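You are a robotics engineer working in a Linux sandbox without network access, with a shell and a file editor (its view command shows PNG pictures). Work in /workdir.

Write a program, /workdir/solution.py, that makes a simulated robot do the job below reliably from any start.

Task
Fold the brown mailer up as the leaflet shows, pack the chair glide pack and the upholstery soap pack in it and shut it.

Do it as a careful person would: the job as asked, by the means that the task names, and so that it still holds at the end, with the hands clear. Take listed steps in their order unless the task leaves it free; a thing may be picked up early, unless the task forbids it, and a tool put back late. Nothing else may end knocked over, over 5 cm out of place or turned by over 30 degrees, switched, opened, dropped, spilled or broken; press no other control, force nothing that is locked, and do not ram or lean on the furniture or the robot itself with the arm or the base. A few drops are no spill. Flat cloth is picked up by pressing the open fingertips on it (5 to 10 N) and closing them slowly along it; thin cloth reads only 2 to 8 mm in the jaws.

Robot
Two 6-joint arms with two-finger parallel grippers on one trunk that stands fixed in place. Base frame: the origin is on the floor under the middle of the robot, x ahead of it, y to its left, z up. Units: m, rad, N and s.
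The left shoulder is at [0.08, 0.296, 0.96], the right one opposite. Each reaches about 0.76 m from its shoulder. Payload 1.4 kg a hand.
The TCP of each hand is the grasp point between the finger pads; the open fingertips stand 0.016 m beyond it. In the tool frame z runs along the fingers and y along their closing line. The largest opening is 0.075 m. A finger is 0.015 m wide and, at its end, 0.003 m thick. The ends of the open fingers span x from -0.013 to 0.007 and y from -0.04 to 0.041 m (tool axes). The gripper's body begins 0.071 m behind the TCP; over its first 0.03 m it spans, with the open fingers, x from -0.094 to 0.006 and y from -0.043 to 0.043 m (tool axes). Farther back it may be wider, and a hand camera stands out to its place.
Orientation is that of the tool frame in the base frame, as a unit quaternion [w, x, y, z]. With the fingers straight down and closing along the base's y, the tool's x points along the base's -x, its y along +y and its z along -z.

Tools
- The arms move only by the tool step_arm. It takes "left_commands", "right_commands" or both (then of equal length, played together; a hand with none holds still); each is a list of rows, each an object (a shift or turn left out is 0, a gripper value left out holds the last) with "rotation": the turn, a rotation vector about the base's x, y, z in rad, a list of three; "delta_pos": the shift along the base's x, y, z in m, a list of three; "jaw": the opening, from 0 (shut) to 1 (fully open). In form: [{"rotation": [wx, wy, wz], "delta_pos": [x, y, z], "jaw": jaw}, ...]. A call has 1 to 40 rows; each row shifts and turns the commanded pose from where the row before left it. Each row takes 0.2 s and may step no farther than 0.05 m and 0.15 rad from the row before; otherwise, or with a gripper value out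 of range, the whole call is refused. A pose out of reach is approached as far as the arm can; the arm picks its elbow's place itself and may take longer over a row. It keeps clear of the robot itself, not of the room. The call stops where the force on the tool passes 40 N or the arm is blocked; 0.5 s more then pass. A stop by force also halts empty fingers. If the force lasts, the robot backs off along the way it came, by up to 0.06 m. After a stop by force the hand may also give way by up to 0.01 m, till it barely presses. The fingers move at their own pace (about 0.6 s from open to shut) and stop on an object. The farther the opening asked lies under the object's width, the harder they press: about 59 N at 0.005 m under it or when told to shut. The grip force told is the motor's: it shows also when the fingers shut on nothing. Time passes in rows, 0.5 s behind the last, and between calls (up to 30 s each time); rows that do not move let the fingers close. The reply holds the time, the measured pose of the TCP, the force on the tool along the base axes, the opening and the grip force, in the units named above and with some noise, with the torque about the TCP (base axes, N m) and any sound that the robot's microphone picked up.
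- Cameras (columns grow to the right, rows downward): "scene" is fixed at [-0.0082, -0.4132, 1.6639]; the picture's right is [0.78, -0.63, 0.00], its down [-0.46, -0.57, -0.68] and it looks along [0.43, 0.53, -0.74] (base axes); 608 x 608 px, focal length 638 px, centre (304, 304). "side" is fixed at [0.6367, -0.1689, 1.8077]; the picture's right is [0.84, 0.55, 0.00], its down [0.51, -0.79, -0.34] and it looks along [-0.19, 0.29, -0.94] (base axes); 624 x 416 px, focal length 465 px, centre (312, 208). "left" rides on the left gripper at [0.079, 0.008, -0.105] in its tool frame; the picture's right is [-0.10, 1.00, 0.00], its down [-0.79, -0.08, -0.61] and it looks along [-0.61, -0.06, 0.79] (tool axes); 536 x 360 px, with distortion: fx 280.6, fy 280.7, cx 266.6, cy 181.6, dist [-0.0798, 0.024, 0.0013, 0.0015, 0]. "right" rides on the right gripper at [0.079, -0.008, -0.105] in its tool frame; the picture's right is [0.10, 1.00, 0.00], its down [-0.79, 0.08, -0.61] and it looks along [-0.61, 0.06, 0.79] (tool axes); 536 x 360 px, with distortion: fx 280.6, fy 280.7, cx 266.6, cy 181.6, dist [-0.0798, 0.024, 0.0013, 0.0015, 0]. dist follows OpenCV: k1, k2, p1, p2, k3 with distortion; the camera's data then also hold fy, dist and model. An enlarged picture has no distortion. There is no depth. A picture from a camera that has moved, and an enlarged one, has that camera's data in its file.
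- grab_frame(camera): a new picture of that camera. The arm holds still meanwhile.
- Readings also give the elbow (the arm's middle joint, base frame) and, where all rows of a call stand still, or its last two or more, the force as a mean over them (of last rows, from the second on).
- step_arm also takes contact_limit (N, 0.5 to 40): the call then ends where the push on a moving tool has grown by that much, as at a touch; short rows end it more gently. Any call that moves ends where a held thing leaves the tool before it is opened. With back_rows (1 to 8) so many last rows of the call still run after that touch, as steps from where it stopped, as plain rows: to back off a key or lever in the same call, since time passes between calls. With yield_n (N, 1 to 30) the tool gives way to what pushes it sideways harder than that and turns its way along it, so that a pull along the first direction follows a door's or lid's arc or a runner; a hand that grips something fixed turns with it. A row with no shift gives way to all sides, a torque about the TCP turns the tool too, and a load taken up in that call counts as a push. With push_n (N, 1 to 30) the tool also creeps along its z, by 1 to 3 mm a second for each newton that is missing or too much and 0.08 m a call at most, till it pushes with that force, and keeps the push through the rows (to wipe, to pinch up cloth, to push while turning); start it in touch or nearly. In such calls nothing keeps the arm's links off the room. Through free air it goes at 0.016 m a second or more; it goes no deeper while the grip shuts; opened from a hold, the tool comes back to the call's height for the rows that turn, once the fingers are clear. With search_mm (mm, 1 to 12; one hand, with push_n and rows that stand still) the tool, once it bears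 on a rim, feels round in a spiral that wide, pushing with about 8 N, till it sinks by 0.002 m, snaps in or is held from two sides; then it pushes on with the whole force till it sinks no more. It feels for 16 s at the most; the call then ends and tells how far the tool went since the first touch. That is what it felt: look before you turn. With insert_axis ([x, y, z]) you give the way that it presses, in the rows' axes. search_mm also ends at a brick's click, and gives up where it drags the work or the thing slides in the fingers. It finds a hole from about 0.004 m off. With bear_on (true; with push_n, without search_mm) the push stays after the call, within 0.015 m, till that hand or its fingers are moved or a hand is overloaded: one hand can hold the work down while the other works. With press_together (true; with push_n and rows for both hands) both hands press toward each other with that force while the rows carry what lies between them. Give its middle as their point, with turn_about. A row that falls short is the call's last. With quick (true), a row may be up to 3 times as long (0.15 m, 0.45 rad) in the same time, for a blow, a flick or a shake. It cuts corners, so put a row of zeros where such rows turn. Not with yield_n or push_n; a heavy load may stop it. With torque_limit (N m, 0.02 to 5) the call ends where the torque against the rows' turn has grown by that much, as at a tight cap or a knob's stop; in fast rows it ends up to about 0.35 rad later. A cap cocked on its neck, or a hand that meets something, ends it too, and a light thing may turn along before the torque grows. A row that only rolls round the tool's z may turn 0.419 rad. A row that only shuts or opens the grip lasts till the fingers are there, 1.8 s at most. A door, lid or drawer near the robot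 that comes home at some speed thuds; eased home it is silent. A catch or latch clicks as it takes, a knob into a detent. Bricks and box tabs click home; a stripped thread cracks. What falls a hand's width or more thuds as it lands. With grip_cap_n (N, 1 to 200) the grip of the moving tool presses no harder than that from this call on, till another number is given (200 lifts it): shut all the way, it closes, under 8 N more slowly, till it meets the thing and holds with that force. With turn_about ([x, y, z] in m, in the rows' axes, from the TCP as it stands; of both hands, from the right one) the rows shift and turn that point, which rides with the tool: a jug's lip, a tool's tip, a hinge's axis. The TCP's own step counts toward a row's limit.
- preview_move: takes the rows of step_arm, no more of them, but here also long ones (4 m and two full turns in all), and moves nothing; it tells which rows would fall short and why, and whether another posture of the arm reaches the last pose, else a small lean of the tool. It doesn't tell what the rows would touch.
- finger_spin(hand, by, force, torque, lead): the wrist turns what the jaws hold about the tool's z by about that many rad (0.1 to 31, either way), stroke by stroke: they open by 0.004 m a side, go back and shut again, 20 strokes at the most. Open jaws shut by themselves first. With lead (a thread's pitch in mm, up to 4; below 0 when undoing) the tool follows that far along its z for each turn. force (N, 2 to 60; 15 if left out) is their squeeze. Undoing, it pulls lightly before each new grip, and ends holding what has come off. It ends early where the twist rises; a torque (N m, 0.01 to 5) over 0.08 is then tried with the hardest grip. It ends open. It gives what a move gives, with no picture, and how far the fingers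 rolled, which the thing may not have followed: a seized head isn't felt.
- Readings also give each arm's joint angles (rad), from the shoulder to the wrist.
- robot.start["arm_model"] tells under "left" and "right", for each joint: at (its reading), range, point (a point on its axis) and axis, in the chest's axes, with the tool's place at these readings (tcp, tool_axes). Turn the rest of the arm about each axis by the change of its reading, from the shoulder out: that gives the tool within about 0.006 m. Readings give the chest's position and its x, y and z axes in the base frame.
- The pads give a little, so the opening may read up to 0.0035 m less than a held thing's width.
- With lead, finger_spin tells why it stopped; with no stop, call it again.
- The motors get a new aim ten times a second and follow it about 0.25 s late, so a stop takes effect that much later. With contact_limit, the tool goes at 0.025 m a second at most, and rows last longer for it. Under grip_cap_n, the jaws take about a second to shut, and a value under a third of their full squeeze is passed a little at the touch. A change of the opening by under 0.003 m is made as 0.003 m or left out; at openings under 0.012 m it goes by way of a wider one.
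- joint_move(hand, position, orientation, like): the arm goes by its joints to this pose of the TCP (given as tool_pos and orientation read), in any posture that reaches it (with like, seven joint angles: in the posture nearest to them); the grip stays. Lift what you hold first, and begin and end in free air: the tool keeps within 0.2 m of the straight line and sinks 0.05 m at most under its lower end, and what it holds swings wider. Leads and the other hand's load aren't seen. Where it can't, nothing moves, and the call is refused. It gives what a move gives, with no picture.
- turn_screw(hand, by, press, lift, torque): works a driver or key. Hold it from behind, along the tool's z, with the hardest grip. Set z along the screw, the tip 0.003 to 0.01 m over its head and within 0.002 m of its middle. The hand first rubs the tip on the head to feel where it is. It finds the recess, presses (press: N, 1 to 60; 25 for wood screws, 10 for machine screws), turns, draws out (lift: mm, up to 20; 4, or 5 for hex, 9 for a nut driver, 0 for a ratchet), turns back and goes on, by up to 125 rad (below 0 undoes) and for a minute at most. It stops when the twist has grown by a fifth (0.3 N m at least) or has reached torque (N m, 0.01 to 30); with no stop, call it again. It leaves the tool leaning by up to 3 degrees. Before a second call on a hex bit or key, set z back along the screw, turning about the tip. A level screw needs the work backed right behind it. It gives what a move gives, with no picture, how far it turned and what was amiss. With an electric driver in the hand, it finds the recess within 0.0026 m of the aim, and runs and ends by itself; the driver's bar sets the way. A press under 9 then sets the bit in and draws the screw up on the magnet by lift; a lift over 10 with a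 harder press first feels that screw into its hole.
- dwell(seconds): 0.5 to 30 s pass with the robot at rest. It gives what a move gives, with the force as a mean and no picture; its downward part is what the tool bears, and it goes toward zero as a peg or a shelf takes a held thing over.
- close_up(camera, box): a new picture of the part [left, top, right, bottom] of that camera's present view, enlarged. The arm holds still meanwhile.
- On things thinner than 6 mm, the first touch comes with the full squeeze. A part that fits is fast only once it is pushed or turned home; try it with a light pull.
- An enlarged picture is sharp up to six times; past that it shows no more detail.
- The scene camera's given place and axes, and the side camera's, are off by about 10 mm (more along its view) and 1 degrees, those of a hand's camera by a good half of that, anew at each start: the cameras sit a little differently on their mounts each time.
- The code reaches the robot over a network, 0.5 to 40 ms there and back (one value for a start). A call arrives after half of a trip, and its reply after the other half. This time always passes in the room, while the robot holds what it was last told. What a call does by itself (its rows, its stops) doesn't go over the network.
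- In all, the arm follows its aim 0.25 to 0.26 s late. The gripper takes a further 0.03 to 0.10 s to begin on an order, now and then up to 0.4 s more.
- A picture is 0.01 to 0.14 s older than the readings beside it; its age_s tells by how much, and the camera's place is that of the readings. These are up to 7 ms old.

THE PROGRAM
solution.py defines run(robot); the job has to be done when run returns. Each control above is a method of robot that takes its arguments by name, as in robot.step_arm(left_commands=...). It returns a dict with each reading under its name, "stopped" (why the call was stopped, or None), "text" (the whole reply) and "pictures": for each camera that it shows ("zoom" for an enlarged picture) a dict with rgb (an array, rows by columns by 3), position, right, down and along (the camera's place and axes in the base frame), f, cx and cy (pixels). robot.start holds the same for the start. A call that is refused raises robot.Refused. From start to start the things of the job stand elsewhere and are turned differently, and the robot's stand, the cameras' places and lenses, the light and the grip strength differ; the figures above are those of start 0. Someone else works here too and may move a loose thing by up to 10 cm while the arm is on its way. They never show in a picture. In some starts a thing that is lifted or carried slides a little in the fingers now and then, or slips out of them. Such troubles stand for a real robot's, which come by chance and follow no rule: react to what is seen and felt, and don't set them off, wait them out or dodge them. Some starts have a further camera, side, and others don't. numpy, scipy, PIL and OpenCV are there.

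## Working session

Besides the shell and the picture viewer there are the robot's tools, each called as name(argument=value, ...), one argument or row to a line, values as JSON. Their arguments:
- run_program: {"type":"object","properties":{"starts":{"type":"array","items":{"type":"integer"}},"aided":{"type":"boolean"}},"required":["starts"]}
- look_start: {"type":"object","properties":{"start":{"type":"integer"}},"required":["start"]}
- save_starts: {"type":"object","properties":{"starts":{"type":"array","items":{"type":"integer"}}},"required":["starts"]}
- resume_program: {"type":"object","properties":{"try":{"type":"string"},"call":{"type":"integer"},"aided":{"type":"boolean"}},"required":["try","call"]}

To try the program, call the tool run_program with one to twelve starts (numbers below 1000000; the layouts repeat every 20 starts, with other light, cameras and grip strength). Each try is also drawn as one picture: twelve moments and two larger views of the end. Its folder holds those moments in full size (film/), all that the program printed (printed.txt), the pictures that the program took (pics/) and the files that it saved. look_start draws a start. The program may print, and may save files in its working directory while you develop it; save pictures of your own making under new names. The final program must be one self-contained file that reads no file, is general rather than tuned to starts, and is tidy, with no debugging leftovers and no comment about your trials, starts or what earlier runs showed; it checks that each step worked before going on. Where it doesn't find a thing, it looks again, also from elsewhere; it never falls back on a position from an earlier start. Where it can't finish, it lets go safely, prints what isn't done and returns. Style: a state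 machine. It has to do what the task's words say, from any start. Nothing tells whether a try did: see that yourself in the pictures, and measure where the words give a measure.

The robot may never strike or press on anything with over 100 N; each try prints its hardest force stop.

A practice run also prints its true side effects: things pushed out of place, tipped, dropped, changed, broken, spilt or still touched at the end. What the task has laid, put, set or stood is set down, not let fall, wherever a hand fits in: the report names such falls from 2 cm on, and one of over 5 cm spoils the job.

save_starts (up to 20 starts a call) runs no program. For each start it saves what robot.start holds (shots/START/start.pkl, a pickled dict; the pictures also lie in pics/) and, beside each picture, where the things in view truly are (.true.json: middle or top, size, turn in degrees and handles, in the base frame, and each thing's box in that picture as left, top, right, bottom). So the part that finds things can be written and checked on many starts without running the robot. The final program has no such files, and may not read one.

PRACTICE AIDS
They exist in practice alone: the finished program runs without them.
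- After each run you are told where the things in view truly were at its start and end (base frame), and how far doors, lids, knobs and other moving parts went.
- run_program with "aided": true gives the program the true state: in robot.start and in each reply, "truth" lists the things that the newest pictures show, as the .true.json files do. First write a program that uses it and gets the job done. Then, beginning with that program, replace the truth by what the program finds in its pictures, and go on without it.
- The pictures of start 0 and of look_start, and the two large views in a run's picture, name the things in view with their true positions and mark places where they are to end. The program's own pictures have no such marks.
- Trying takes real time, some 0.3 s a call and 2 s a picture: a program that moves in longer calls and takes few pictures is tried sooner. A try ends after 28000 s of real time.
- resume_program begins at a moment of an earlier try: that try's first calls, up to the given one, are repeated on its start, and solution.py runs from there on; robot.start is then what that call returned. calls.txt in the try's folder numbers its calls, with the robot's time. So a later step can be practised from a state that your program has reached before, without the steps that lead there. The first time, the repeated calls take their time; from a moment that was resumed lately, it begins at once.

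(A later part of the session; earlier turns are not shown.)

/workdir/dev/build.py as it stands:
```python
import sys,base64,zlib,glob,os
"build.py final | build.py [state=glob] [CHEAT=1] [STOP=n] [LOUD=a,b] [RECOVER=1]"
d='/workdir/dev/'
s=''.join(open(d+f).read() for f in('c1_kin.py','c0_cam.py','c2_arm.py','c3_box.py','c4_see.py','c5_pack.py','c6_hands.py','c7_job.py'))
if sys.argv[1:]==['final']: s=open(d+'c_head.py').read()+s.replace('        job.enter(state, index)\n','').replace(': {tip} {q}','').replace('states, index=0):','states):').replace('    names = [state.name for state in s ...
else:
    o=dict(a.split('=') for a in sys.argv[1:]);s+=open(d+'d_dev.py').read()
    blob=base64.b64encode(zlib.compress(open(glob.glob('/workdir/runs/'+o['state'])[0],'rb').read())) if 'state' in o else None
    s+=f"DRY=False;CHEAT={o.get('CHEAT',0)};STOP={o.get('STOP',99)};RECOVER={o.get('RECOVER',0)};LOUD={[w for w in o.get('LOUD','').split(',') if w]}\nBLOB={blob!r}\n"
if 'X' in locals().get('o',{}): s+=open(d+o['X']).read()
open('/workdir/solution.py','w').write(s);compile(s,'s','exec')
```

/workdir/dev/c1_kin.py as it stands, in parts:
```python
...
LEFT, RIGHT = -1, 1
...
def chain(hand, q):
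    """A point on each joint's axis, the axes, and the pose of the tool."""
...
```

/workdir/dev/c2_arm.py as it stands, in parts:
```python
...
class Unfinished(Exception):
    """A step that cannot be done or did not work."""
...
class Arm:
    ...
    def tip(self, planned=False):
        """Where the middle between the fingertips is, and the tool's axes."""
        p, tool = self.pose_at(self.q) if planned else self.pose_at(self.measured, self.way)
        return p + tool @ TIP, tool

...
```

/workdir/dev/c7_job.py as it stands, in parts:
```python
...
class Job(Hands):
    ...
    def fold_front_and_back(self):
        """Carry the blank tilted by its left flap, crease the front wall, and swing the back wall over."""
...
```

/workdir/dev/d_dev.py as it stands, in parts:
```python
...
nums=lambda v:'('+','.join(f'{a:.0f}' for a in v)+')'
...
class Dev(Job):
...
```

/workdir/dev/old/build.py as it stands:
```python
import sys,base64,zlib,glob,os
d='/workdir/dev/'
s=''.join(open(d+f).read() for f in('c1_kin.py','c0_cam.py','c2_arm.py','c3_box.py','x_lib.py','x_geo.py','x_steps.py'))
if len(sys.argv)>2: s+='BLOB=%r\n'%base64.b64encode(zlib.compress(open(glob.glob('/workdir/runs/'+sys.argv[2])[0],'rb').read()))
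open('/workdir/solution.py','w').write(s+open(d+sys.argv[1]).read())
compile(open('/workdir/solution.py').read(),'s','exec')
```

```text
truly, at the end (base frame, m): brown mailer middle [0.449, 0.104, 0.741], turned -88.0 degrees; chair glide pack middle [0.448, 0.143, 0.752], turned -178.0 degrees; brown mailer inside top [0.453, 0.104, 0.743], turned -88.0 degrees; upholstery soap pack middle [0.455, 0.075, 0.752], turned 2.0 degrees; brown mailer right wall top middle [0.452, 0.014, 0.804], turned to 94.1 degrees (shut 90.0, open 0.0); brown mailer right front ear middle [0.42, 0.013, 0.772], turned to 90.0 degrees (shut 90.0, open 0.0); brown mailer right outer wall middle [0.452, 0.01, 0.773], turned to 89.6 degrees (shut 90.0, open 0.0); brown mailer left wall top middle [0.446, 0.194, 0.805], turned to 86.6 degrees (shut 90.0, open 0.0); brown mailer right lid wing middle [0.452, 0.021, 0.779], turned to 88.1 degrees (shut 90.0, open 0.0); brown mailer right inner wall middle [0.452, 0.017, 0.773], turned to 86.1 degrees (shut 90.0, open 0.0); brown mailer right back ear middle [0.483, 0.015, 0.771], turned to 89.9 degrees (shut 90.0, open 0.0); brown mailer left outer wall middle [0.446, 0.197, 0.773], turned to 89.6 degrees (shut 90.0, open 0.0); brown mailer left front ear middle [0.414, 0.193, 0.772], turned to 89.5 degrees (shut 90.0, open 0.0); brown mailer left inner wall middle [0.446, 0.19, 0.774], turned to 92.7 degrees (shut 90.0, open 0.0); brown mailer left lid wing middle [0.447, 0.186, 0.779], turned to 89.9 degrees (shut 90.0, open 0.0); brown mailer lid middle [0.449, 0.104, 0.802], turned to 91.2 degrees (shut 90.0, open 0.0)
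truly, parts that move: brown mailer back wall turns from 90 (shut) to 0 (open) degrees: -0 at the start, -0.4 to 140 on the way, 91.2 at the end; brown mailer right back ear turns from 90 (shut) to 0 (open) degrees: 0 at the start, -7.9 to 164 on the way, 89.9 at the end; brown mailer left back ear turns from 90 (shut) to 0 (open) degrees: 0 at the start, -7.9 to 158.5 on the way, 89.5 at the end; brown mailer right outer wall turns from 90 (shut) to 0 (open) degrees: -0 at the start, -0 to 90.5 on the way, 89.6 at the end; brown mailer lid turns from 90 (shut) to 0 (open) degrees: -0 at the start, -12 to 91.2 on the way, 91.2 at the end; brown mailer front wall turns from 90 (shut) to 0 (open) degrees: 0 at the start, 0 to 91.2 on the way, 89.2 at the end; brown mailer left outer wall turns from 90 (shut) to 0 (open) degrees: -0 at the start, -0.2 to 89.9 on the way, 89.6 at the end; brown mailer right wall top turns from 90 (shut) to 0 (open) degrees: 0 at the start, 0 to 157 on the way, 94.1 at the end
d the left flap call 156 t506
  look37 341/364 moved(1,0)y0.1 lt=70 li=29 | err(1,-1)y0.6 rfe:1 lt:94 li:2
[12] stand the back wall up for the left wall call 164 t540
  look38 344/367 moved(1,0)y-0.4 B=82 lt=63 li=35 | err(2,-1)y0.2 B:82 rfe:1 lt:94 li:2
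[13] lock the left wall call 171 t561
  stop stopped in row 6 (left hand): the held thing left the tool; the commanded pose is now the measured one
  heard click, click
  look39 266/329 moved(7,4)y-0.3  | err(1,0)y0.9 rfe:1
[14] fold the right back ear call 188 t604
  look40 579/650 moved(-1,1)y-0.3 rfe=-1 | err(0,1)y0.6 
  pinch 2.3 (1,3,2)
  look41 306/361 moved(1,3)y-0.3  | err(-0,-1)y0.1 
  look42 312/358 moved(-1,-1)y-0.2 rbe=104 rw=2 | err(-1,-2)y0.9 rw:-0
[15] fold the right front ear call 208 t668
  look43 308/352 moved(-1,-1)y-0.0 rfe=102 | err(-1,-2)y0.9 rfe:99
[16] fold the right flap call 216 t701
  look44 298/339 moved(-0,0)y-0.2 rt=76 ri=29 | err(-1,-2)y0.7 ri:2
[18] lock the right wall call 224 t735
  heard click, click
  look45 226/266 moved(-4,1)y1.0  | err(-2,1)y0.7 
[19] pack the chair glide pack call 240 t777
  look48 502/584 moved(3,-1)y0.3  | err(-0,1)y0.6 
  pack [ 0.514 -0.247] 56 fit0.52 32 err(2,-5,0) y8
  pack [ 0.511 -0.242] 49 fit0.90 32 err(4,1,0) y1
  inside True fit0.88 (-39,1,12) y89  true(-39,1,12) y91
  look54 500/587 moved(-1,1)y0.1  | err(-1,2)y0.8 
[20] pack the upholstery soap pack call 265 t835
  pack [ 0.506 -0.079] -153 fit0.84 32 err(-7,1,0) y1
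  pack [ 0.5   -0.081] -153 fit0.86 32 err(0,0,0) y2
  inside True fit0.89 (30,6,12) y90  true(27,4,12) y91
  look60 457/559 moved(-2,-1)y0.4  | err(0,1)y0.1 
[21] fold the left wing call 283 t873
  pinch 8.7 (-1,-1,-0)
  look61 253/304 moved(2,-2)y-0.0  | err(2,-2)y0.3 tilt1 
  look62 274/355 moved(3,2)y-0.6 T=-5 lw=94 | err(3,-1)y-0.3 tilt1 lw:90
[22] fold the tuck flap call 296 t922
  look63 490/604 moved(-2,1)y0.3  | err(1,1)y0.0 
  pinch 8.7 (2,-1,2)
  look64 223/296 moved(1,-1)y1.0  | err(-6,-3)y1.4 tilt2 lw:91
  pinch 2.1 (2,2,4)
  look65 257/300 moved(-3,-1)y-0.3 T=56 | err(-3,-4)y1.1 tilt1 lw:90
[23] fold the right wing call 315 t991
  look66 260/328 moved(-3,3)y1.4 rw=91 | err(-4,-2)y1.4 tilt1 rw:86
[24] shut the lid call 323 t1026
  look67 523/622 moved(3,3)y-0.7  | err(-1,1)y0.8 
  look68 535/597 moved(-0,0)y0.1 L=116 | err(-0,1)y-0.1 rt:94 ri:86
[25] press the lid home call 367 t1123
  look69 526/585 moved(14,12)y0.3 L=86 | err(-0,0)y0.2 rt:94 ri:86
RESULT []
end L:91 T:88 rw:88 lw:90
calls 374 t1155 real 1594

start 72: the program ran to its end; ended at 1190 s after 382 calls; force stops 0; side effects: none; picture: runs/113_start72/film.png
truly, at the start (base frame, m): brown mailer middle [0.314, 0.168, 0.741], turned -96.0 degrees; chair glide pack middle [0.506, -0.251, 0.749], turned -11.0 degrees; brown mailer inside top [0.318, 0.168, 0.743], turned -96.0 degrees; upholstery soap pack middle [0.527, -0.11, 0.749], turned 33.0 degrees; brown mailer front wall middle [0.227, 0.178, 0.741], turned to 0.0 degrees (shut 90.0, open 0.0); brown mailer back wall middle [0.402, 0.158, 0.741], turned to -0.0 degrees (shut 90.0, open 0.0); brown mailer right outer wall middle [0.3, 0.044, 0.741], turned to -0.0 degrees (shut 90.0, open 0.0); brown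 mailer right front ear middle [0.215, 0.064, 0.741], turned to -0.0 degrees (shut 90.0, open 0.0); brown mailer left outer wall middle [0.328, 0.293, 0.741], turned to -0.0 degrees (shut 90.0, open 0.0); brown mailer left front ear middle [0.241, 0.292, 0.741], turned to -0.0 degrees (shut 90.0, open 0.0); brown mailer right back ear middle [0.387, 0.044, 0.741], turned to 0.0 degrees (shut 90.0, open 0.0); brown mailer right wall top middle [0.296, 0.009, 0.741], turned to 0.0 degrees (shut 90.0, open 0.0); brown mailer left back ear middle [0.413, 0.273, 0.741], turned to 0.0 degrees (shut 90.0, open 0.0); brown mailer left wall top middle [0.332, 0.327, 0.741], turned to 0.0 degrees (shut 90.0, open 0.0); brown mailer right inner wall middle [0.292, -0.025, 0.741], turned to 0.0 degrees (shut 90.0, open 0.0); brown mailer lid middle [0.487, 0.149, 0.741], turned to -0.0 degrees (shut 90.0, open 0.0)
truly, at the end (base frame, m): brown mailer middle [0.433, 0.123, 0.741], turned -89.0 degrees; chair glide pack middle [0.433, 0.162, 0.752], turned 3.0 degrees; brown mailer inside top [0.437, 0.123, 0.743], turned -89.0 degrees; upholstery soap pack middle [0.431, 0.095, 0.752], turned 1.0 degrees; brown mailer right wall top middle [0.434, 0.033, 0.804], turned to 94.3 degrees (shut 90.0, open 0.0); brown mailer left wall top middle [0.432, 0.213, 0.805], turned to 87.0 degrees (shut 90.0, open 0.0); brown mailer right outer wall middle [0.434, 0.03, 0.773], turned to 89.6 degrees (shut 90.0, open 0.0); brown mailer right front ear middle [0.402, 0.033, 0.772], turned to 90.0 degrees (shut 90.0, open 0.0); brown mailer left outer wall middle [0.432, 0.217, 0.773], turned to 89.6 degrees (shut 90.0, open 0.0); brown mailer right lid wing middle [0.435, 0.04, 0.779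], turned to 88.6 degrees (shut 90.0, open 0.0); brown mailer right inner wall middle [0.434, 0.036, 0.773], turned to 85.8 degrees (shut 90.0, open 0.0); brown mailer left front ear middle [0.4, 0.213, 0.772], turned to 89.5 degrees (shut 90.0, open 0.0); brown mailer left lid wing middle [0.433, 0.205, 0.779], turned to 89.1 degrees (shut 90.0, open 0.0); brown mailer left inner wall middle [0.432, 0.209, 0.774], turned to 92.3 degrees (shut 90.0, open 0.0); brown mailer right back ear middle [0.465, 0.033, 0.771], turned to 90.0 degrees (shut 90.0, open 0.0); brown mailer left back ear middle [0.463, 0.213, 0.771], turned to 89.5 degrees (shut 90.0, open 0.0)
truly, parts that move: brown mailer front wall turns from 90 (shut) to 0 (open) degrees: 0 at the start, 0 to 91 on the way, 89.3 at the end; brown mailer back wall turns from 90 (shut) to 0 (open) degrees: -0 at the start, -0.4 to 140.1 on the way, 91.1 at the end; brown mailer right outer wall turns from 90 (shut) to 0 (open) degrees: -0 at the start, -0 to 90.5 on the way, 89.6 at the end; brown mailer right front ear turns from 90 (shut) to 0 (open) degrees: -0 at the start, -0 to 165.2 on the way, 90 at the end; brown mailer left outer wall turns from 90 (shut) to 0 (open) degrees: -0 at the start, -0.3 to 89.9 on the way, 89.6 at the end; brown mailer left front ear turns from 90 (shut) to 0 (open) degrees: -0 at the start, -0 to 166.2 on the way, 89.5 at the end; brown mailer right back ear turns from 90 (shut) to 0 (open) degrees: 0 at the start, -8.1 to 162.1 on the way, 90 at the end; brown mailer right wall top turns from 90 (shut) to 0 (open) degrees: 0 at the start, 0 to 157 on the way, 94.3 at the end
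err(1,-2)y0.4 B:82 rfe:1 lt:94 li:2
[13] lock the left wall call 170 t562
  stop stopped in row 6 (left hand): the held thing left the tool; the commanded pose is now the measured one
  heard click, click
  look39 281/337 moved(6,4)y-0.8  | err(0,-0)y0.6 rfe:1
[14] fold the right back ear call 187 t605
  look40 618/701 moved(-1,0)y-0.1  | err(-0,1)y0.5 
  pinch 2.0 (2,2,1)
  look41 323/375 moved(3,5)y-0.6  | err(-2,-1)y0.6 
  look42 341/387 moved(-1,-0)y0.3 rbe=101 rw=0 | err(-1,-1)y0.8 rw:-0
[15] fold the right front ear call 207 t671
  look43 338/378 moved(0,-1)y-0.1 rfe=101 rt=47 | err(-1,-2)y0.7 rfe:99
[16] fold the right flap call 215 t704
  look44 326/361 moved(-1,1)y0.1 rt=82 ri=21 | err(-2,-1)y0.8 ri:2
[18] lock the right wall call 223 t738
  stop stopped in row 6 (right hand): the held thing left the tool; the commanded pose is now the measured one
  heard click, click
  look45 270/294 moved(-4,2)y1.1  | err(-1,1)y0.8 
[19] pack the chair glide pack call 240 t781
  look48 540/624 moved(-1,-1)y0.0 lw=1 | err(-1,1)y0.2 
  pack [ 0.501 -0.249] 169 fit0.82 32 err(-2,-3,0) y-0
  pack [ 0.5   -0.254] 167 fit0.94 32 err(-3,1,0) y-2
  inside True fit0.92 (-36,-2,12) y92  true(-37,-1,12) y92
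  look54 530/614 moved(1,-0)y0.0  | err(-1,1)y0.2 
[20] pack the upholstery soap pack call 265 t837
  pack [ 0.525 -0.109] -147 fit0.73 32 err(-5,2,0) y1
  pack [ 0.522 -0.109] -147 fit0.80 32 err(-3,0,0) y0
  inside True fit0.89 (28,-0,12) y91  true(28,-2,12) y90
  look60 534/614 moved(-0,-0)y-0.0  | err(-1,1)y0.2 
[21] fold the left wing call 283 t875
  pinch 9.0 (-1,1,-0)
  look61 238/346 moved(0,-5)y-0.1  | err(3,-3)y0.0 tilt1 
  look62 269/340 moved(5,1)y0.7 lw=45 | err(3,-2)y-0.3 tilt1 lw:42
[21] fold the left wing call 296 t924
  look63 293/383 moved(-1,0)y-0.4 L=-3 T=7 lw=84 | err(2,-4)y0.3 lw:87
[22] fold the tuck flap call 304 t960
  look64 557/634 moved(-1,4)y0.9  | err(-2,1)y0.1 
  pinch 9.0 (1,1,2)
  look65 244/326 moved(1,-5)y0.2  | err(-4,-4)y1.4 tilt2 
  pinch 2.0 (2,3,0)
  look66 266/323 moved(-7,3)y0.4 T=56 | err(-2,-2)y0.8 tilt1 
[23] fold the right wing call 323 t1026
  look67 296/341 moved(-1,1)y0.4 rw=93 | err(-3,-2)y1.2 tilt1 rw:89
[24] shut the lid call 331 t1060
  look68 527/655 moved(2,2)y-0.5  | err(-1,-0)y0.7 
  look69 533/599 moved(0,-0)y0.1 L=86 | err(-1,-0)y-0.2 rt:94 ri:86
[25] press the lid home call 375 t1158
  look70 548/610 moved(0,0)y0.0 L=86 | err(-0,0)y-0.2 rt:94 ri:86
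RESULT []
end L:91 T:88 rw:89 lw:89
calls 382 t1190 real 1622

start 75: the program ran to its end; ended at 794 s after 202 calls; force stops 0; side effects: none; picture: runs/113_start75/film.png
truly, at the start (base frame, m): brown mailer middle [0.37, 0.292, 0.742], turned -54.0 degrees; chair glide pack middle [0.593, -0.093, 0.749], turned 78.0 degrees; brown mailer inside top [0.373, 0.295, 0.743], turned -54.0 degrees; upholstery soap pack middle [0.514, -0.017, 0.749], turned -94.0 degrees; brown mailer front wall middle [0.298, 0.241, 0.742], turned to 0.0 degrees (shut 90.0, open 0.0); brown mailer left front ear middle [0.232, 0.335, 0.742], turned to -0.0 degrees (shut 90.0, open 0.0); brown mailer right front ear middle [0.367, 0.148, 0.742], turned to 0.0 degrees (shut 90.0, open 0.0); brown mailer left outer wall middle [0.296, 0.394, 0.742], turned to -0.0 degrees (shut 90.0, open 0.0); brown mailer right outer wall middle [0.443, 0.191, 0.742], turned to 0.0 degrees (shut 90.0, open 0.0); brown mailer back wall middle [0.441, 0.344, 0.742], turned to 0.0 degrees (shut 90.0, open 0.0); brown mailer left wall top middle [0.276, 0.422, 0.742], turned to 0.0 degrees (shut 90.0, open 0.0); white tray middle [0.335, -0.135, 0.752], turned -90.0 degrees; brown mailer right wall top middle [0.463, 0.163, 0.742], turned to -0.0 degrees (shut 90.0, open 0.0); brown mailer left back ear middle [0.372, 0.436, 0.742], turned to 0.0 degrees (shut 90.0, open 0.0); brown mailer left inner wall middle [0.256, 0.45, 0.742], turned to 0.0 degrees (shut 90.0, open 0.0); brown mailer right back ear middle [0.507, 0.25, 0.742], turned to -0.0 degrees (shut 90.0, open 0.0)
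truly, at the end (base frame, m): brown mailer middle [0.356, 0.156, 0.751], turned -99.0 degrees; chair glide pack middle [0.593, -0.093, 0.749], turned 78.0 degrees; brown mailer inside top [0.36, 0.155, 0.752], turned -99.0 degrees; upholstery soap pack middle [0.514, -0.017, 0.749], turned -94.0 degrees; brown mailer right inner wall middle [0.328, -0.027, 0.785], turned to -1.4 degrees (shut 90.0, open 0.0); brown mailer left inner wall middle [0.382, 0.332, 0.773], turned to 0.9 degrees (shut 90.0, open 0.0); brown mailer right wall top middle [0.333, -0.001, 0.763], turned to 37.8 degrees (shut 90.0, open 0.0); brown mailer right back ear middle [0.425, 0.029, 0.76], turned to 0.1 degrees (shut 90.0, open 0.0); brown mailer right outer wall middle [0.338, 0.032, 0.759], turned to -1.2 degrees (shut 90.0, open 0.0); brown mailer left wall top middle [0.38, 0.312, 0.745], turned to 53.8 degrees (shut 90.0, open 0.0); brown mailer left front ear middle [0.288, 0.282, 0.746], turned to 1.7 degrees (shut 90.0, open 0.0); brown mailer left outer wall middle [0.375, 0.279, 0.743], turned to 3.0 degrees (shut 90.0, open 0.0); white tray middle [0.335, -0.135, 0.752], turned -90.0 degrees; brown mailer right lid wing middle [0.514, 0.026, 0.76], turned to 2.6 degrees (shut 90.0, open 0.0); brown mailer right front ear middle [0.254, 0.055, 0.762], turned to 0.3 degrees (shut 90.0, open 0.0); brown mailer left back ear middle [0.459, 0.256, 0.744], turned to 1.3 degrees (shut 90.0, open 0.0)
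truly, parts that move: brown mailer front wall turns from 90 (shut) to 0 (open) degrees: 0 at the start, 0 to 20.9 on the way, 9.1 at the end; brown mailer left front ear turns from 90 (shut) to 0 (open) degrees: -0 at the start, -0 to 1.7 on the way, 1.7 at the end; brown mailer right front ear turns from 90 (shut) to 0 (open) degrees: 0 at the start, 0 to 0.3 on the way, 0.3 at the end; brown mailer left outer wall turns from 90 (shut) to 0 (open) degrees: -0 at the start, -7.1 to 3 on the way, 3 at the end; brown mailer right outer wall turns from 90 (shut) to 0 (open) degrees: 0 at the start, -7.2 to 10.4 on the way, -1.2 at the end; brown mailer back wall turns from 90 (shut) to 0 (open) degrees: 0 at the start, -1.1 to 9.7 on the way, 9.6 at the end; brown mailer left wall top turns from 90 (shut) to 0 (open) degrees: 0 at the start, 0 to 65.8 on the way, 53.8 at the end; brown mailer right wall top turns from 90 (shut) to 0 (open) degrees: -0 at the start, -0 to 49.1 on the way, 37.8 at the end
 rt=47 li=-2 | err(-0,-2)y0.1 rt:49
[5] make room on the left call 88 t249
  look31 496/543 moved(-16,1)y2.9  | err(1,-1)y0.5 
[6] crease the left flap call 95 t267
  look32 264/320 moved(-2,1)y0.1 lt=27 | err(-1,-2)y0.5 lt:25
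[7] raise the left flap call 104 t297
  look33 484/525 moved(2,1)y0.1 lt=53 li=0 | err(1,-1)y0.6 lt:54
[8] fold the front and back walls call 113 t321
  pinch 2.2 (-11,34,19)
  look34 LOST  | err(-23,77)y11.4 tilt4 rt:38
fold the front and back walls: the mailer was not seen where it should be
  look35 LOST  | err(-10,-5)y2.8 tilt4 rfe:0 rbe:0 rw:3 ro:-1 rt:38 lfe:2 lbe:1 lo:3 lt:54
look again: the mailer was not seen where it should be
  look36 LOST  | err(-10,-5)y-0.4 tilt4 rfe:0 rbe:0 rw:3 ro:-1 rt:38 lfe:2 lbe:1 lo:3 lt:54
look again: the mailer was not seen where it should be
  look37 LOST  | err(-17,17)y22.1 tilt4 rfe:0 rbe:0 rw:3 ro:-1 rt:38 lfe:2 lbe:1 lo:3 lt:54
look again: the mailer was not seen where it should be
recover: the mailer was lost from sight
  look38 LOST  | err(-6,-4)y3.9 tilt4 rfe:0 rbe:0 rw:3 ro:-1 rt:38 lfe:2 lbe:1 lo:3 lt:54
look again: the mailer was not seen where it should be
  look39 LOST  | err(-10,-5)y-1.5 tilt4 rfe:0 rbe:0 rw:3 ro:-1 rt:38 lfe:2 lbe:1 lo:3 lt:54
look again: the mailer was not seen where it should be
  look40 LOST  | err(-17,17)y22.1 tilt4 rfe:0 rbe:0 rw:3 ro:-1 rt:38 lfe:2 lbe:1 lo:3 lt:54
look again: the mailer was not seen where it should be
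recover: the mailer was lost from sight
  look41 LOST  | err(-6,-4)y2.8 tilt4 rfe:0 rbe:0 rw:3 ro:-1 rt:38 lfe:2 lbe:1 lo:3 lt:54
look again: the mailer was not seen where it should be
  look42 LOST  | err(-6,-4)y0.7 tilt4 rfe:0 rbe:0 rw:3 ro:-1 rt:38 lfe:2 lbe:1 lo:3 lt:54
look again: the mailer was not seen where it should be
  look43 LOST  | err(-13,17)y19.9 tilt4 rfe:0 rbe:0 rw:3 ro:-1 rt:38 lfe:2 lbe:1 lo:3 lt:54
look again: the mailer was not seen where it should be
recover: the mailer was lost from sight
RESULT ['fold the front and back walls', 'fold the left back ear', 'fold the left front ear', 'fold the left flap', 'stand the back wall up for the left wall', 'lock the left wall', 'fold the right back ear', 'fold the right front ear', 'fold the right flap', 'stand the back wall up for the right wall', 'lock the right wall', 'pack the chair glide pack', 'pack the upholstery soap pack', 'fold the left wing', 'fold the tuck flap', 'fold the right wing', 'shut the lid', 'press the lid home']
end L:6 T:0 rw:3 lw:4
calls 202 t794 real 1224

start 76: the program ran to its end; ended at 1186 s after 383 calls; force stops 0; side effects: none; picture: runs/113_start76/film.png
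truly, at the start (base frame, m): brown mailer middle [0.298, 0.176, 0.741], turned -76.0 degrees; chair glide pack middle [0.513, -0.279, 0.749], turned -92.0 degrees; brown mailer inside top [0.302, 0.177, 0.743], turned -76.0 degrees; upholstery soap pack middle [0.475, -0.137, 0.749], turned -5.0 degrees; brown mailer back wall middle [0.383, 0.198, 0.741], turned to -0.0 degrees (shut 90.0, open 0.0); brown mailer right back ear middle [0.41, 0.086, 0.741], turned to 0.0 degrees (shut 90.0, open 0.0); brown mailer lid middle [0.467, 0.219, 0.741], turned to -0.0 degrees (shut 90.0, open 0.0); brown mailer right outer wall middle [0.329, 0.055, 0.741], turned to -0.0 degrees (shut 90.0, open 0.0); brown mailer left back ear middle [0.353, 0.309, 0.741], turned to 0.0 degrees (shut 90.0, open 0.0); brown mailer front wall middle [0.213, 0.154, 0.741], turned to 0.0 degrees (shut 90.0, open 0.0); brown mailer right lid wing middle [0.493, 0.117, 0.741], turned to 0.0 degrees (shut 90.0, open 0.0); brown mailer left outer wall middle [0.267, 0.297, 0.741], turned to -0.0 degrees (shut 90.0, open 0.0); brown mailer right wall top middle [0.337, 0.021, 0.741], turned to 0.0 degrees (shut 90.0, open 0.0); brown mailer left lid wing middle [0.441, 0.321, 0.741], turned to 0.0 degrees (shut 90.0, open 0.0); brown mailer right front ear middle [0.242, 0.043, 0.741], turned to -0.0 degrees (shut 90.0, open 0.0); brown mailer left wall top middle [0.258, 0.331, 0.741], turned to 0.0 degrees (shut 90.0, open 0.0)
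truly, at the end (base frame, m): brown mailer middle [0.421, 0.07, 0.741], turned -88.0 degrees; chair glide pack middle [0.417, 0.111, 0.752], turned -178.0 degrees; brown mailer inside top [0.425, 0.07, 0.743], turned -88.0 degrees; upholstery soap pack middle [0.419, 0.045, 0.752], turned 2.0 degrees; brown mailer right wall top middle [0.424, -0.02, 0.804], turned to 94.3 degrees (shut 90.0, open 0.0); brown mailer left wall top middle [0.417, 0.16, 0.805], turned to 86.6 degrees (shut 90.0, open 0.0); brown mailer right outer wall middle [0.424, -0.023, 0.773], turned to 89.6 degrees (shut 90.0, open 0.0); brown mailer right front ear middle [0.393, -0.021, 0.772], turned to 89.9 degrees (shut 90.0, open 0.0); brown mailer left outer wall middle [0.417, 0.164, 0.773], turned to 89.6 degrees (shut 90.0, open 0.0); brown mailer right lid wing middle [0.425, -0.012, 0.779], turned to 88.0 degrees (shut 90.0, open 0.0); brown mailer right inner wall middle [0.424, -0.016, 0.773], turned to 86.0 degrees (shut 90.0, open 0.0); brown mailer left front ear middle [0.386, 0.159, 0.772], turned to 89.5 degrees (shut 90.0, open 0.0); brown mailer left lid wing middle [0.419, 0.153, 0.779], turned to 89.1 degrees (shut 90.0, open 0.0); brown mailer left inner wall middle [0.418, 0.157, 0.774], turned to 92.8 degrees (shut 90.0, open 0.0); brown mailer right back ear middle [0.455, -0.018, 0.771], turned to 90.0 degrees (shut 90.0, open 0.0); brown mailer left back ear middle [0.448, 0.162, 0.771], turned to 89.5 degrees (shut 90.0, open 0.0)
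truly, parts that move: brown mailer back wall turns from 90 (shut) to 0 (open) degrees: -0 at the start, -0.4 to 140 on the way, 91.1 at the end; brown mailer right back ear turns from 90 (shut) to 0 (open) degrees: 0 at the start, -7.9 to 165 on the way, 90 at the end; brown mailer lid turns from 90 (shut) to 0 (open) degrees: -0 at the start, -11.3 to 91.3 on the way, 91.3 at the end; brown mailer right outer wall turns from 90 (shut) to 0 (open) degrees: -0 at the start, -0 to 90.5 on the way, 89.6 at the end; brown mailer left back ear turns from 90 (shut) to 0 (open) degrees: 0 at the start, -7.9 to 158.1 on the way, 89.5 at the end; brown mailer front wall turns from 90 (shut) to 0 (open) degrees: 0 at the start, 0 to 90.6 on the way, 89.3 at the end; brown mailer right lid wing turns from 90 (shut) to 0 (open) degrees: 0 at the start, -1.2 to 145.9 on the way, 88 at the end; brown mailer left outer wall turns from 90 (shut) to 0 (open) degrees: -0 at the start, -0.2 to 89.8 on the way, 89.6 at the end
2/381 moved(0,1)y0.0 lt=111 li=-16 | err(0,1)y0.8 rfe:1 rt:48 ri:1 lfe:96 lt:94 li:2
[12] stand the back wall up for the left wall call 170 t553
  look39 347/387 moved(0,-0)y0.0 B=81 | err(0,1)y0.8 B:82 rfe:1 ri:1 lfe:95 lt:94 li:2
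[13] lock the left wall call 177 t575
  stop stopped in row 6 (left hand): the held thing left the tool; the commanded pose is now the measured one
  heard click, click
  look40 273/322 moved(3,3)y-0.5 L=-2 | err(0,2)y0.4 rfe:1 ri:1
[14] fold the right back ear call 195 t621
  look41 562/657 moved(0,1)y-0.1  | err(0,2)y0.3 rt:48 ri:1
  pinch 2.2 (1,2,2)
  look42 282/355 moved(4,4)y-0.7  | err(-0,-0)y0.3 rt:48 ri:1
  look43 303/370 moved(-1,-0)y0.1 rbe=103 rw=0 | err(-0,-1)y0.4 rw:-0 ri:1
[15] fold the right front ear call 215 t686
  look44 296/362 moved(-0,1)y-0.1 rfe=101 | err(-1,1)y0.4 rfe:99 ri:1
[16] fold the right flap call 223 t720
  look45 279/319 moved(-1,-0)y-0.0 rt=73 ri=30 | err(-1,1)y0.3 rt:94 ri:2
[18] lock the right wall call 231 t754
  heard click, click
  look46 213/258 moved(-5,2)y1.5  | err(-1,1)y0.8 
[19] pack the chair glide pack call 247 t798
  look49 541/604 moved(1,3)y0.4  | err(-0,3)y0.4 
  pack [ 0.527 -0.279] 86 fit0.79 32 err(-2,-9,0) y-2
  pack [ 0.521 -0.273] 90 fit0.93 32 err(4,-3,0) y2
  inside True fit0.94 (-39,-2,12) y88  true(-39,-3,12) y90
  look55 518/596 moved(0,1)y-0.1  | err(0,2)y0.3 
[20] pack the upholstery soap pack call 272 t859
  pack [ 0.492 -0.129] -171 fit0.78 32 err(-13,-4,0) y14
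  pack [ 0.485 -0.137] 175 fit0.73 32 err(-5,1,0) y0
  inside True fit0.84 (26,-2,12) y91  true(25,-3,12) y91
  look62 473/560 moved(-1,1)y0.8  | err(0,2)y0.1 
[21] fold the left wing call 292 t902
  pinch 8.8 (-0,-1,-2)
  look63 231/316 moved(4,5)y-1.9  | err(2,1)y0.1 tilt2 
  look64 272/355 moved(5,-1)y-1.1 rw=-2 lw=94 | err(3,1)y0.1 tilt1 lw:89
[22] fold the tuck flap call 305 t951
  look65 480/588 moved(-3,0)y1.2  | err(-0,2)y0.3 
  pinch 8.6 (2,0,2)
  look66 211/293 moved(1,1)y1.6  | err(-3,-0)y1.6 tilt2 
  pinch 2.0 (1,0,-2)
  look67 199/288 moved(-3,-3)y-1.2 T=55 | err(-2,-1)y1.5 
[23] fold the right wing call 324 t1021
  look68 264/325 moved(-2,3)y1.9 rw=92 | err(-3,-1)y1.4 tilt1 rw:87
[24] shut the lid call 332 t1055
  look69 534/634 moved(2,2)y-0.5  | err(-0,2)y0.9 
  look70 552/620 moved(-0,-1)y0.6 L=87 | err(1,2)y0.5 rt:94 ri:86
[25] press the lid home call 376 t1154
  look71 578/629 moved(-0,-0)y0.1 L=87 | err(-0,2)y0.6 rt:94 ri:86
RESULT []
end L:91 T:88 rw:88 lw:89
calls 383 t1186 real 1680

start 79: the program ran to its end; ended at 1198 s after 383 calls; force stops 0; side effects: none; picture: runs/113_start79/film.png
truly, at the start (base frame, m): brown mailer middle [0.32, 0.158, 0.741], turned -70.0 degrees; chair glide pack middle [0.486, -0.12, 0.749], turned 67.0 degrees; brown mailer inside top [0.324, 0.159, 0.743], turned -70.0 degrees; upholstery soap pack middle [0.612, -0.172, 0.749], turned -4.0 degrees; brown mailer front wall middle [0.238, 0.128, 0.741], turned to 0.0 degrees (shut 90.0, open 0.0); brown mailer back wall middle [0.403, 0.188, 0.741], turned to -0.0 degrees (shut 90.0, open 0.0); brown mailer left outer wall middle [0.277, 0.275, 0.741], turned to -0.0 degrees (shut 90.0, open 0.0); brown mailer left front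 ear middle [0.2, 0.236, 0.741], turned to -0.0 degrees (shut 90.0, open 0.0); brown mailer right outer wall middle [0.363, 0.041, 0.741], turned to -0.0 degrees (shut 90.0, open 0.0); brown mailer right front ear middle [0.278, 0.02, 0.741], turned to -0.0 degrees (shut 90.0, open 0.0); brown mailer left back ear middle [0.362, 0.296, 0.741], turned to 0.0 degrees (shut 90.0, open 0.0); brown mailer left wall top middle [0.265, 0.308, 0.741], turned to 0.0 degrees (shut 90.0, open 0.0); brown mailer right back ear middle [0.441, 0.08, 0.741], turned to 0.0 degrees (shut 90.0, open 0.0); brown mailer right wall top middle [0.375, 0.008, 0.741], turned to 0.0 degrees (shut 90.0, open 0.0); brown mailer left inner wall middle [0.254, 0.34, 0.741], turned to 0.0 degrees (shut 90.0, open 0.0); brown mailer right inner wall middle [0.387, -0.024, 0.741], turned to 0.0 degrees (shut 90.0, open 0.0)
truly, at the end (base frame, m): brown mailer middle [0.429, 0.115, 0.741], turned -90.0 degrees; chair glide pack middle [0.432, 0.153, 0.752], turned 2.0 degrees; brown mailer inside top [0.433, 0.115, 0.743], turned -90.0 degrees; upholstery soap pack middle [0.428, 0.09, 0.752], turned 1.0 degrees; brown mailer left wall top middle [0.429, 0.205, 0.805], turned to 86.3 degrees (shut 90.0, open 0.0); brown mailer right wall top middle [0.429, 0.024, 0.804], turned to 92.4 degrees (shut 90.0, open 0.0); brown mailer left outer wall middle [0.429, 0.208, 0.773], turned to 89.6 degrees (shut 90.0, open 0.0); brown mailer right outer wall middle [0.429, 0.021, 0.773], turned to 89.6 degrees (shut 90.0, open 0.0); brown mailer left front ear middle [0.398, 0.205, 0.772], turned to 89.5 degrees (shut 90.0, open 0.0); brown mailer right front ear middle [0.398, 0.025, 0.772], turned to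 89.9 degrees (shut 90.0, open 0.0); brown mailer left lid wing middle [0.43, 0.197, 0.779], turned to 89.1 degrees (shut 90.0, open 0.0); brown mailer left inner wall middle [0.429, 0.201, 0.774], turned to 93.0 degrees (shut 90.0, open 0.0); brown mailer right lid wing middle [0.43, 0.033, 0.779], turned to 91.1 degrees (shut 90.0, open 0.0); brown mailer right inner wall middle [0.429, 0.028, 0.773], turned to 87.0 degrees (shut 90.0, open 0.0); brown mailer left back ear middle [0.46, 0.205, 0.771], turned to 89.5 degrees (shut 90.0, open 0.0); brown mailer right back ear middle [0.46, 0.025, 0.771], turned to 90.0 degrees (shut 90.0, open 0.0)
truly, parts that move: brown mailer front wall turns from 90 (shut) to 0 (open) degrees: 0 at the start, 0 to 91.1 on the way, 89.3 at the end; brown mailer back wall turns from 90 (shut) to 0 (open) degrees: -0 at the start, -0.4 to 139.6 on the way, 91.1 at the end; brown mailer left outer wall turns from 90 (shut) to 0 (open) degrees: -0 at the start, -0.2 to 89.9 on the way, 89.6 at the end; brown mailer left front ear turns from 90 (shut) to 0 (open) degrees: -0 at the start, -0 to 164.3 on the way, 89.5 at the end; brown mailer right outer wall turns from 90 (shut) to 0 (open) degrees: -0 at the start, -0 to 90.5 on the way, 89.6 at the end; brown mailer right front ear turns from 90 (shut) to 0 (open) degrees: -0 at the start, -0 to 160.9 on the way, 89.9 at the end; brown mailer left back ear turns from 90 (shut) to 0 (open) degrees: 0 at the start, -7.2 to 160 on the way, 89.5 at the end; brown mailer left wall top turns from 90 (shut) to 0 (open) degrees: 0 at the start, 0 to 156.8 on the way, 86.3 at the end
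fold the left flap call 166 t539
  look38 314/333 moved(1,-0)y0.2 lt=72 li=29 | err(1,-1)y-0.1 lt:94 li:2
[12] stand the back wall up for the left wall call 174 t573
  look39 308/335 moved(1,1)y-0.4 B=81 | err(1,-1)y0.5 B:82 lt:94 li:2
[13] lock the left wall call 181 t595
  stop stopped in row 5 (left hand): the held thing left the tool; the commanded pose is now the measured one
  heard click, click
  look40 267/312 moved(4,6)y-1.0  | err(-0,1)y0.5 
[14] fold the right back ear call 198 t638
  look41 619/697 moved(-1,0)y-0.1 rt=48 | err(-1,2)y0.4 
  pinch 2.0 (1,-1,-0)
  look42 310/366 moved(4,1)y-1.1  | err(-2,-1)y0.5 
  look43 316/367 moved(-2,0)y0.2 rbe=102 rw=1 | err(-2,0)y0.7 rw:-0
[15] fold the right front ear call 218 t704
  look44 315/363 moved(-0,-0)y-0.1 rfe=101 | err(-2,-0)y0.6 rfe:96 ri:1
[16] fold the right flap call 226 t738
  look45 319/360 moved(-1,-0)y-0.1 rt=83 ri=22 | err(-3,-0)y0.5 ri:2
[18] lock the right wall call 234 t771
  heard click, click
  look46 243/295 moved(-4,3)y1.2  | err(-3,0)y0.7 
[19] pack the chair glide pack call 249 t812
  look49 485/607 moved(1,-2)y0.2  | err(-2,3)y0.9 
  pack [ 0.487 -0.12 ] -112 fit0.93 32 err(-5,7,0) y2
  pack [ 0.483 -0.119] -114 fit0.97 32 err(-5,2,0) y-1
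  inside True fit0.96 (-36,1,12) y91  true(-37,1,12) y91
  look55 498/607 moved(0,-0)y-0.1  | err(-2,1)y0.8 
[20] pack the upholstery soap pack call 274 t870
  pack [ 0.612 -0.174] 177 fit0.69 32 err(-7,-3,0) y2
  pack [ 0.61  -0.176] 175 fit0.83 32 err(-6,-0,0) y-0
  inside True fit0.88 (27,-2,12) y90  true(27,-3,12) y91
  look61 498/604 moved(0,0)y-0.1  | err(-2,2)y0.7 
[21] fold the left wing call 292 t911
  pinch 8.8 (0,-1,-1)
  look62 217/337 moved(1,-7)y0.3 T=11 | err(0,-3)y-0.0 tilt1 
  look63 295/397 moved(2,4)y0.4 T=5 lw=90 | err(2,0)y0.3 tilt1 lw:91
[22] fold the tuck flap call 305 t961
  look64 546/640 moved(-3,2)y0.3  | err(-1,2)y0.6 
  pinch 8.8 (2,-1,1)
  look65 309/385 moved(-1,-5)y0.4  | err(-5,-3)y1.1 tilt1 
  pinch 2.0 (2,0,-1)
  look66 290/375 moved(-3,3)y0.4 T=56 rw=-7 | err(-5,-2)y1.4 tilt1 rw:-0
[23] fold the right wing call 324 t1030
  look67 297/383 moved(1,1)y-0.6 rw=97 | err(-4,-1)y0.9 tilt1 rw:91 lw:84
[24] shut the lid call 332 t1067
  look68 570/657 moved(1,2)y-0.4  | err(-2,1)y0.5 
  look69 563/625 moved(1,-0)y-0.1 L=86 | err(-1,1)y0.4 rt:92 ri:87
[25] press the lid home call 376 t1165
  look70 568/615 moved(-0,-0)y0.1 L=86 | err(-1,0)y0.5 rt:92 ri:87
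RESULT []
end L:91 T:88 rw:91 lw:89
calls 383 t1198 real 1653
```

```bash
cd /workdir/runs; for s in 73 77 66 71 64 67 62 72 75 76 79; do echo "== $s"; grep -A2 '^\[8\]' 113_start$s/printed.txt | grep -v look | head -4; done; grep -n -B3 -A12 '^1[12][0-9]' 113_start66/calls.txt | head -60; ls 113_start66
```

```text
== 73
[8] fold the front and back walls call 131 t371
  pinch 2.2 (2,-1,0)
== 77
[8] fold the front and back walls call 107 t305
  pinch 2.2 (0,0,-0)
== 66
[8] fold the front and back walls call 127 t362
  pinch 0.0 (-39,59,22)
fold the front and back walls: the left hand missed the flap
--
== 71
[8] fold the front and back walls call 121 t340
  pinch 2.2 (2,-1,-1)
== 64
[8] fold the front and back walls call 114 t319
  pinch 0.0 (-26,48,15)
fold the front and back walls: the left hand missed the flap
--
== 67
[8] fold the front and back walls call 121 t342
  pinch 0.0 (-6,57,28)
fold the front and back walls: the left hand missed the flap
--
== 62
[8] fold the front and back walls call 107 t302
  pinch 2.1 (1,0,2)
== 72
[8] fold the front and back walls call 106 t305
  pinch 2.0 (1,-2,1)
== 75
[8] fold the front and back walls call 113 t321
  pinch 2.2 (-11,34,19)
== 76
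[8] fold the front and back walls call 113 t316
  pinch 2.0 (-0,0,2)
== 79
[8] fold the front and back walls call 117 t332
  pinch 2.0 (2,-2,1)
107-107 307.4 s step_arm
108-108 310.4 s step_arm
109-109 310.4 s grab_frame
110:110 310.5 s grab_frame
111:111 314.0 s dwell
112:112 316.1 s step_arm
113:113 324.9 s step_arm
114:114 331.1 s step_arm
115:115 334.2 s step_arm
116:116 334.3 s grab_frame
117:117 334.4 s grab_frame
118:118 337.8 s dwell
119:119 339.9 s step_arm
120:120 348.7 s step_arm
121:121 350.2 s step_arm
122:122 352.6 s step_arm
123:123 355.2 s step_arm
124:124 358.2 s step_arm
125:125 358.2 s grab_frame
126:126 358.3 s grab_frame
127:127 362.5 s dwell
128:128 364.4 s step_arm
129:129 368.1 s step_arm
130-130 369.3 s step_arm
131-131 370.8 s step_arm
132-132 372.2 s step_arm
133-133 375.2 s step_arm
134-134 378.8 s step_arm
135-135 378.9 s grab_frame
136-136 378.9 s grab_frame
137-137 386.6 s step_arm
138-138 386.6 s grab_frame
139-139 386.7 s grab_frame
140-140 404.0 s dwell
141-141 405.9 s step_arm
001.cal
002.cal
003.cal
004.cal
005.cal
006.cal
007.cal
008.look
009.cal
010.cal
011.cal
012.cal
013.cal
014.cal
015.cal
016.cal
017.cal
018.cal
019.cal
020.cal
021.cal
022.cal
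023.cal
024.cal
025.cal
026.cal
027.look
028.look
029.look
030.look
031.look
032.look
033.look
034.look
035.look
036.look
037.look
038.look
102.state
111.state
118.state
127.state
140.state
154.state
17.state
24.state
63.state
72.state
79.state
88.state
95.state
calls.txt
film
film.png
pics
printed.txt
solution.py
```

```bash
cd /workdir/dev; cat c1_kin.py; cat lib.py; cat dr.sh
```

```text
import re
from functools import partial
from itertools import product

import cv2
import numpy as np
from scipy.linalg import block_diag
from scipy.ndimage import map_coordinates
from scipy.spatial.transform import Rotation

# ---------------------------------------------------------------- geometry

HALF_PI = np.pi / 2
EX, EY, EZ = np.eye(3)
DOWN = np.diag([-1.0, 1.0, -1.0])
rad = np.radians


def cos(degrees):
    return np.cos(rad(degrees))


def sin(degrees):
    return np.sin(rad(degrees))


def vec(*values):
    return np.array(values, float)


def unit(v):
    return np.asarray(v, float) / np.linalg.norm(v)


def turn(rotvec):
    return cv2.Rodrigues(np.asarray(rotvec, float))[0]


def turn_of(matrix):
    return Rotation.from_matrix(matrix).as_rotvec()


def rot_x(a):
    c, s = np.cos(a), np.sin(a)
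    return np.array([[1, 0, 0], [0, c, -s], [0, s, c]])


def rot_y(a):
    c, s = np.cos(a), np.sin(a)
    return np.array([[c, 0, s], [0, 1, 0], [-s, 0, c]])


def rot_z(a):
    c, s = np.cos(a), np.sin(a)
    return np.array([[c, -s, 0], [s, c, 0], [0, 0, 1]])


def tool_axes(fingers, camera):
    """Tool axes from the way of the fingers and the side on which the camera stands."""
    z = unit(fingers)
    x = unit(camera - z * (camera @ z))
    return np.column_stack([x, np.cross(z, x), z])


def parts(count):
    return np.arange(1, count + 1) / count


def sweep(first, last, count):
    return first + (last - first) * parts(count)


def from_quaternion(q):
    return Rotation.from_quat([q[1], q[2], q[3], q[0]]).as_matrix()


def wrap(angle):
    return (angle + np.pi) % (2 * np.pi) - np.pi


# -------------------------------------------------------------- kinematics

LEFT, RIGHT = -1, 1
NAME = {LEFT: "left", RIGHT: "right"}
SIDE = {"left": 1, "right": -1}
Q_LOW = vec(-2.583, -1.536, 0.035, -1.536, 0.035, -2.059)
Q_HIGH = vec(3.019, 2.059, 3.054, 1.536, 3.107, 2.059)
Q_MIDDLE = vec(0, 0.8, HALF_PI, 0.6, HALF_PI, 0)
WRIST_TO_TCP = vec(0.044, 0, 0.1663)
UPPER_ARM, FOREARM, WRIST_DROP = 0.264, vec(0.245, 0, 0.06), 0.074


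def arm_root(hand):
    return vec(0.06, 0.3 * SIDE[hand], 0.96)


def chain(hand, q):
    """A point on each joint's axis, the axes, and the pose of the tool."""
    s = SIDE[hand]
    r1 = rot_z(-s * q[0])
    p1 = arm_root(hand)
    p2 = p1 + 0.02 * r1[:, 0]
    p3 = p2 + UPPER_ARM * (r1 @ rot_y(q[1]))[:, 2]
    p4 = p3 + r1 @ rot_y(q[1] + q[2] - HALF_PI) @ FOREARM
    r4 = r1 @ rot_y(q[1] + q[2] + q[3] - np.pi)
    wrist = p4 - WRIST_DROP * r4[:, 2]
    r5 = r4 @ rot_x(s * (q[4] - HALF_PI))
    tool = r5 @ rot_z(s * q[5]) @ DOWN
    points = np.array([p1, p2, p3, p4, wrist, wrist])
    axes = np.array([-s * EZ, r1[:, 1], r1[:, 1], r1[:, 1], s * r4[:, 0], s * r5[:, 2]])
    return points, axes, wrist + tool @ WRIST_TO_TCP, tool


def inverse(hand, p, tool):
    """The joint angles for a pose of the tool, or None if it is too far."""
    s = SIDE[hand]
    w = p - tool @ WRIST_TO_TCP - arm_root(hand)
    azimuth = np.arctan2(w[1], w[0])
    m = rot_z(-azimuth) @ tool @ DOWN
    pitch = np.arctan2(m[0, 2], m[2, 2])
    r = np.hypot(w[0], w[1]) - 0.02 + WRIST_DROP * np.sin(pitch)
    z = w[2] + WRIST_DROP * np.cos(pitch)
    lower = np.linalg.norm(FOREARM)
    bend = (r * r + z * z - UPPER_ARM ** 2 - lower ** 2) / (2 * UPPER_ARM * lower)
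    if abs(bend) > 1:
        return None
    bend = np.arccos(bend)
    q2 = np.arctan2(r, z) - np.arctan2(lower * np.sin(bend), UPPER_ARM + lower * np.cos(bend))
    q3 = bend + np.arctan2(FOREARM[2], FOREARM[0])
    q5 = HALF_PI + s * np.arcsin(np.clip(-m[1, 2], -1, 1))
    return vec(-s * azimuth, q2, q3, pitch - q2 - q3 + np.pi, q5, s * np.arctan2(m[1, 0], m[1, 1]))


def joint_margin(q):
    """How far the joints are from their ends and from a stretched elbow."""
    if q is None:
        return -1.0
    return min((q - Q_LOW).min(), (Q_HIGH - q).min(), (q[2] - 0.4) / 2)


def gravity_torques(hand, q):
    points, axes, _, tool = chain(hand, q)
    centres = np.vstack([(points[1:4] + points[2:5]) / 2, points[4], points[4] + 0.07 * tool[:, 2]])
    weights = 9.81 * vec(1.47, 0.98, 0.47, 0.4, 0.7)
    torques = np.zeros(6)
    for j in range(1, 6):
        lever = weights[j - 1:] @ (centres[j - 1:] - points[j])
        torques[j] = lever[0] * axes[j, 1] - lever[1] * axes[j, 0]
    return torques


import sys,pickle,os,glob,json,zlib,time,numpy as np
from PIL import Image
exec(compile(''.join(open('/workdir/dev/'+f).read() for f in('c1_kin.py','c0_cam.py','c2_arm.py','c3_box.py','c4_see.py','c5_pack.py','c6_hands.py','c7_job.py')),'all','exec'))
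np.set_printoptions(precision=3,suppress=True,linewidth=200)
def mk(c,v): o=c.__new__(c);o.__dict__.update(v);return o
def load(f): return pickle.loads(zlib.decompress(open(f,'rb').read()))
def draw(view,raw,boxes,scale=1.5):
    im=np.clip(undistorted(raw)[0]*1.3,0,255).astype(np.uint8);im[view.free<.5]//=2
    im=cv2.resize(im,None,fx=scale,fy=scale,interpolation=cv2.INTER_CUBIC)
    for b,c in zip(boxes,((255,0,0),(0,255,0),(0,128,255))):
        if b is None: continue
        e=Edges(view,b);off,found=e.seek(np.full(len(e.pixels),3.0))
        for p,o,f,out in zip(e.pixels,off,found,e.outer): cv2.circle(im,tuple(int(x) for x in p*scale),1,c if f and abs(o)<2 or c==(255,0,0) else (255,255,0) if out else (255,0,255),-1)
    return im
def sheet(ims,cols,name='/workdir/v/a.png'):
    h=max(i.shape[0] for i in ims);w=max(i.shape[1] for i in ims);S=np.zeros((h*((len(ims)-1)//cols+1),w*cols,3),np.uint8)
    for k,i in enumerate(ims): S[k//cols*h:k//cols*h+i.shape[0],k%cols*w:k%cols*w+i.shape[1]]=i
    Image.fromarray(S).save(name)
def picview(d,arms=None):
    p=json.load(open(d+'.json'));p['rgb']=np.array(Image.open(d+'.png'))[...,:3];A,t=camera_pose(p);parts_=[]
    h=d.split('_')[-1]
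    if h in('left','right'):
        arm=Arm(h,pickle.load(open('/workdir/shots/10/start.pkl','rb')));T=A@arm.mount[0].T;P=t-T@arm.mount[1]
        parts_=[P+c@T.T for c in [part*(1,s,1) for part in FINGER for s in(1,-1)]+[PALM]]
    v=View(p,(A,t),parts_);v.pic=p;return v
#!/bin/bash
# dr.sh first last layouts...
export OMP_NUM_THREADS=1; cd /workdir/dev; a=$1; b=$2; shift 2; L=("$@"); h=$(( (${#L[@]}+1)/2 ))
python3 dry.py $a $b ${L[@]:0:$h} > /tmp/d1.txt 2>&1 & python3 dry.py $a $b ${L[@]:$h} > /tmp/d2.txt 2>&1; wait; cat /tmp/d1.txt /tmp/d2.txt | grep -v "^Trace\|^Unfin"
```

```bash
cd /workdir/dev; cat > x4.py <<'E'
def experiment(job):
    og=Dev.go
    def go(s,*paths,**k):
        try: og(s,*paths,**k)
        finally:
            for p in paths: print(p.arm.hand,len(p.rows),'q',p.arm.q,'m-q',p.arm.measured-p.arm.q,'aim-q',p.arm.aim-p.arm.q,'told-chain',(p.arm.told[0]-chain(p.arm.hand,p.arm.aim)[2])*1e3,'d',nums((p.arm.tip()[0]-p.tip)*1e3),p.arm.astray)
    Dev.go=go
    a=job.arms[LEFT];print('start',a.q,a.measured-a.q,a.astray)
    op=Dev.pinch
    def pinch(s,*a,**k):
        op(s,*a,**k);raise Unfinished('x')
    Dev.pinch=pinch
    try: job.fold_front_and_back()
    except Unfinished as e: print(e)
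    job.robot.grab_frame(camera='scene')
E
python3 build.py state='113_start66/127.state' X=x4.py
```

```text
(no output)
```

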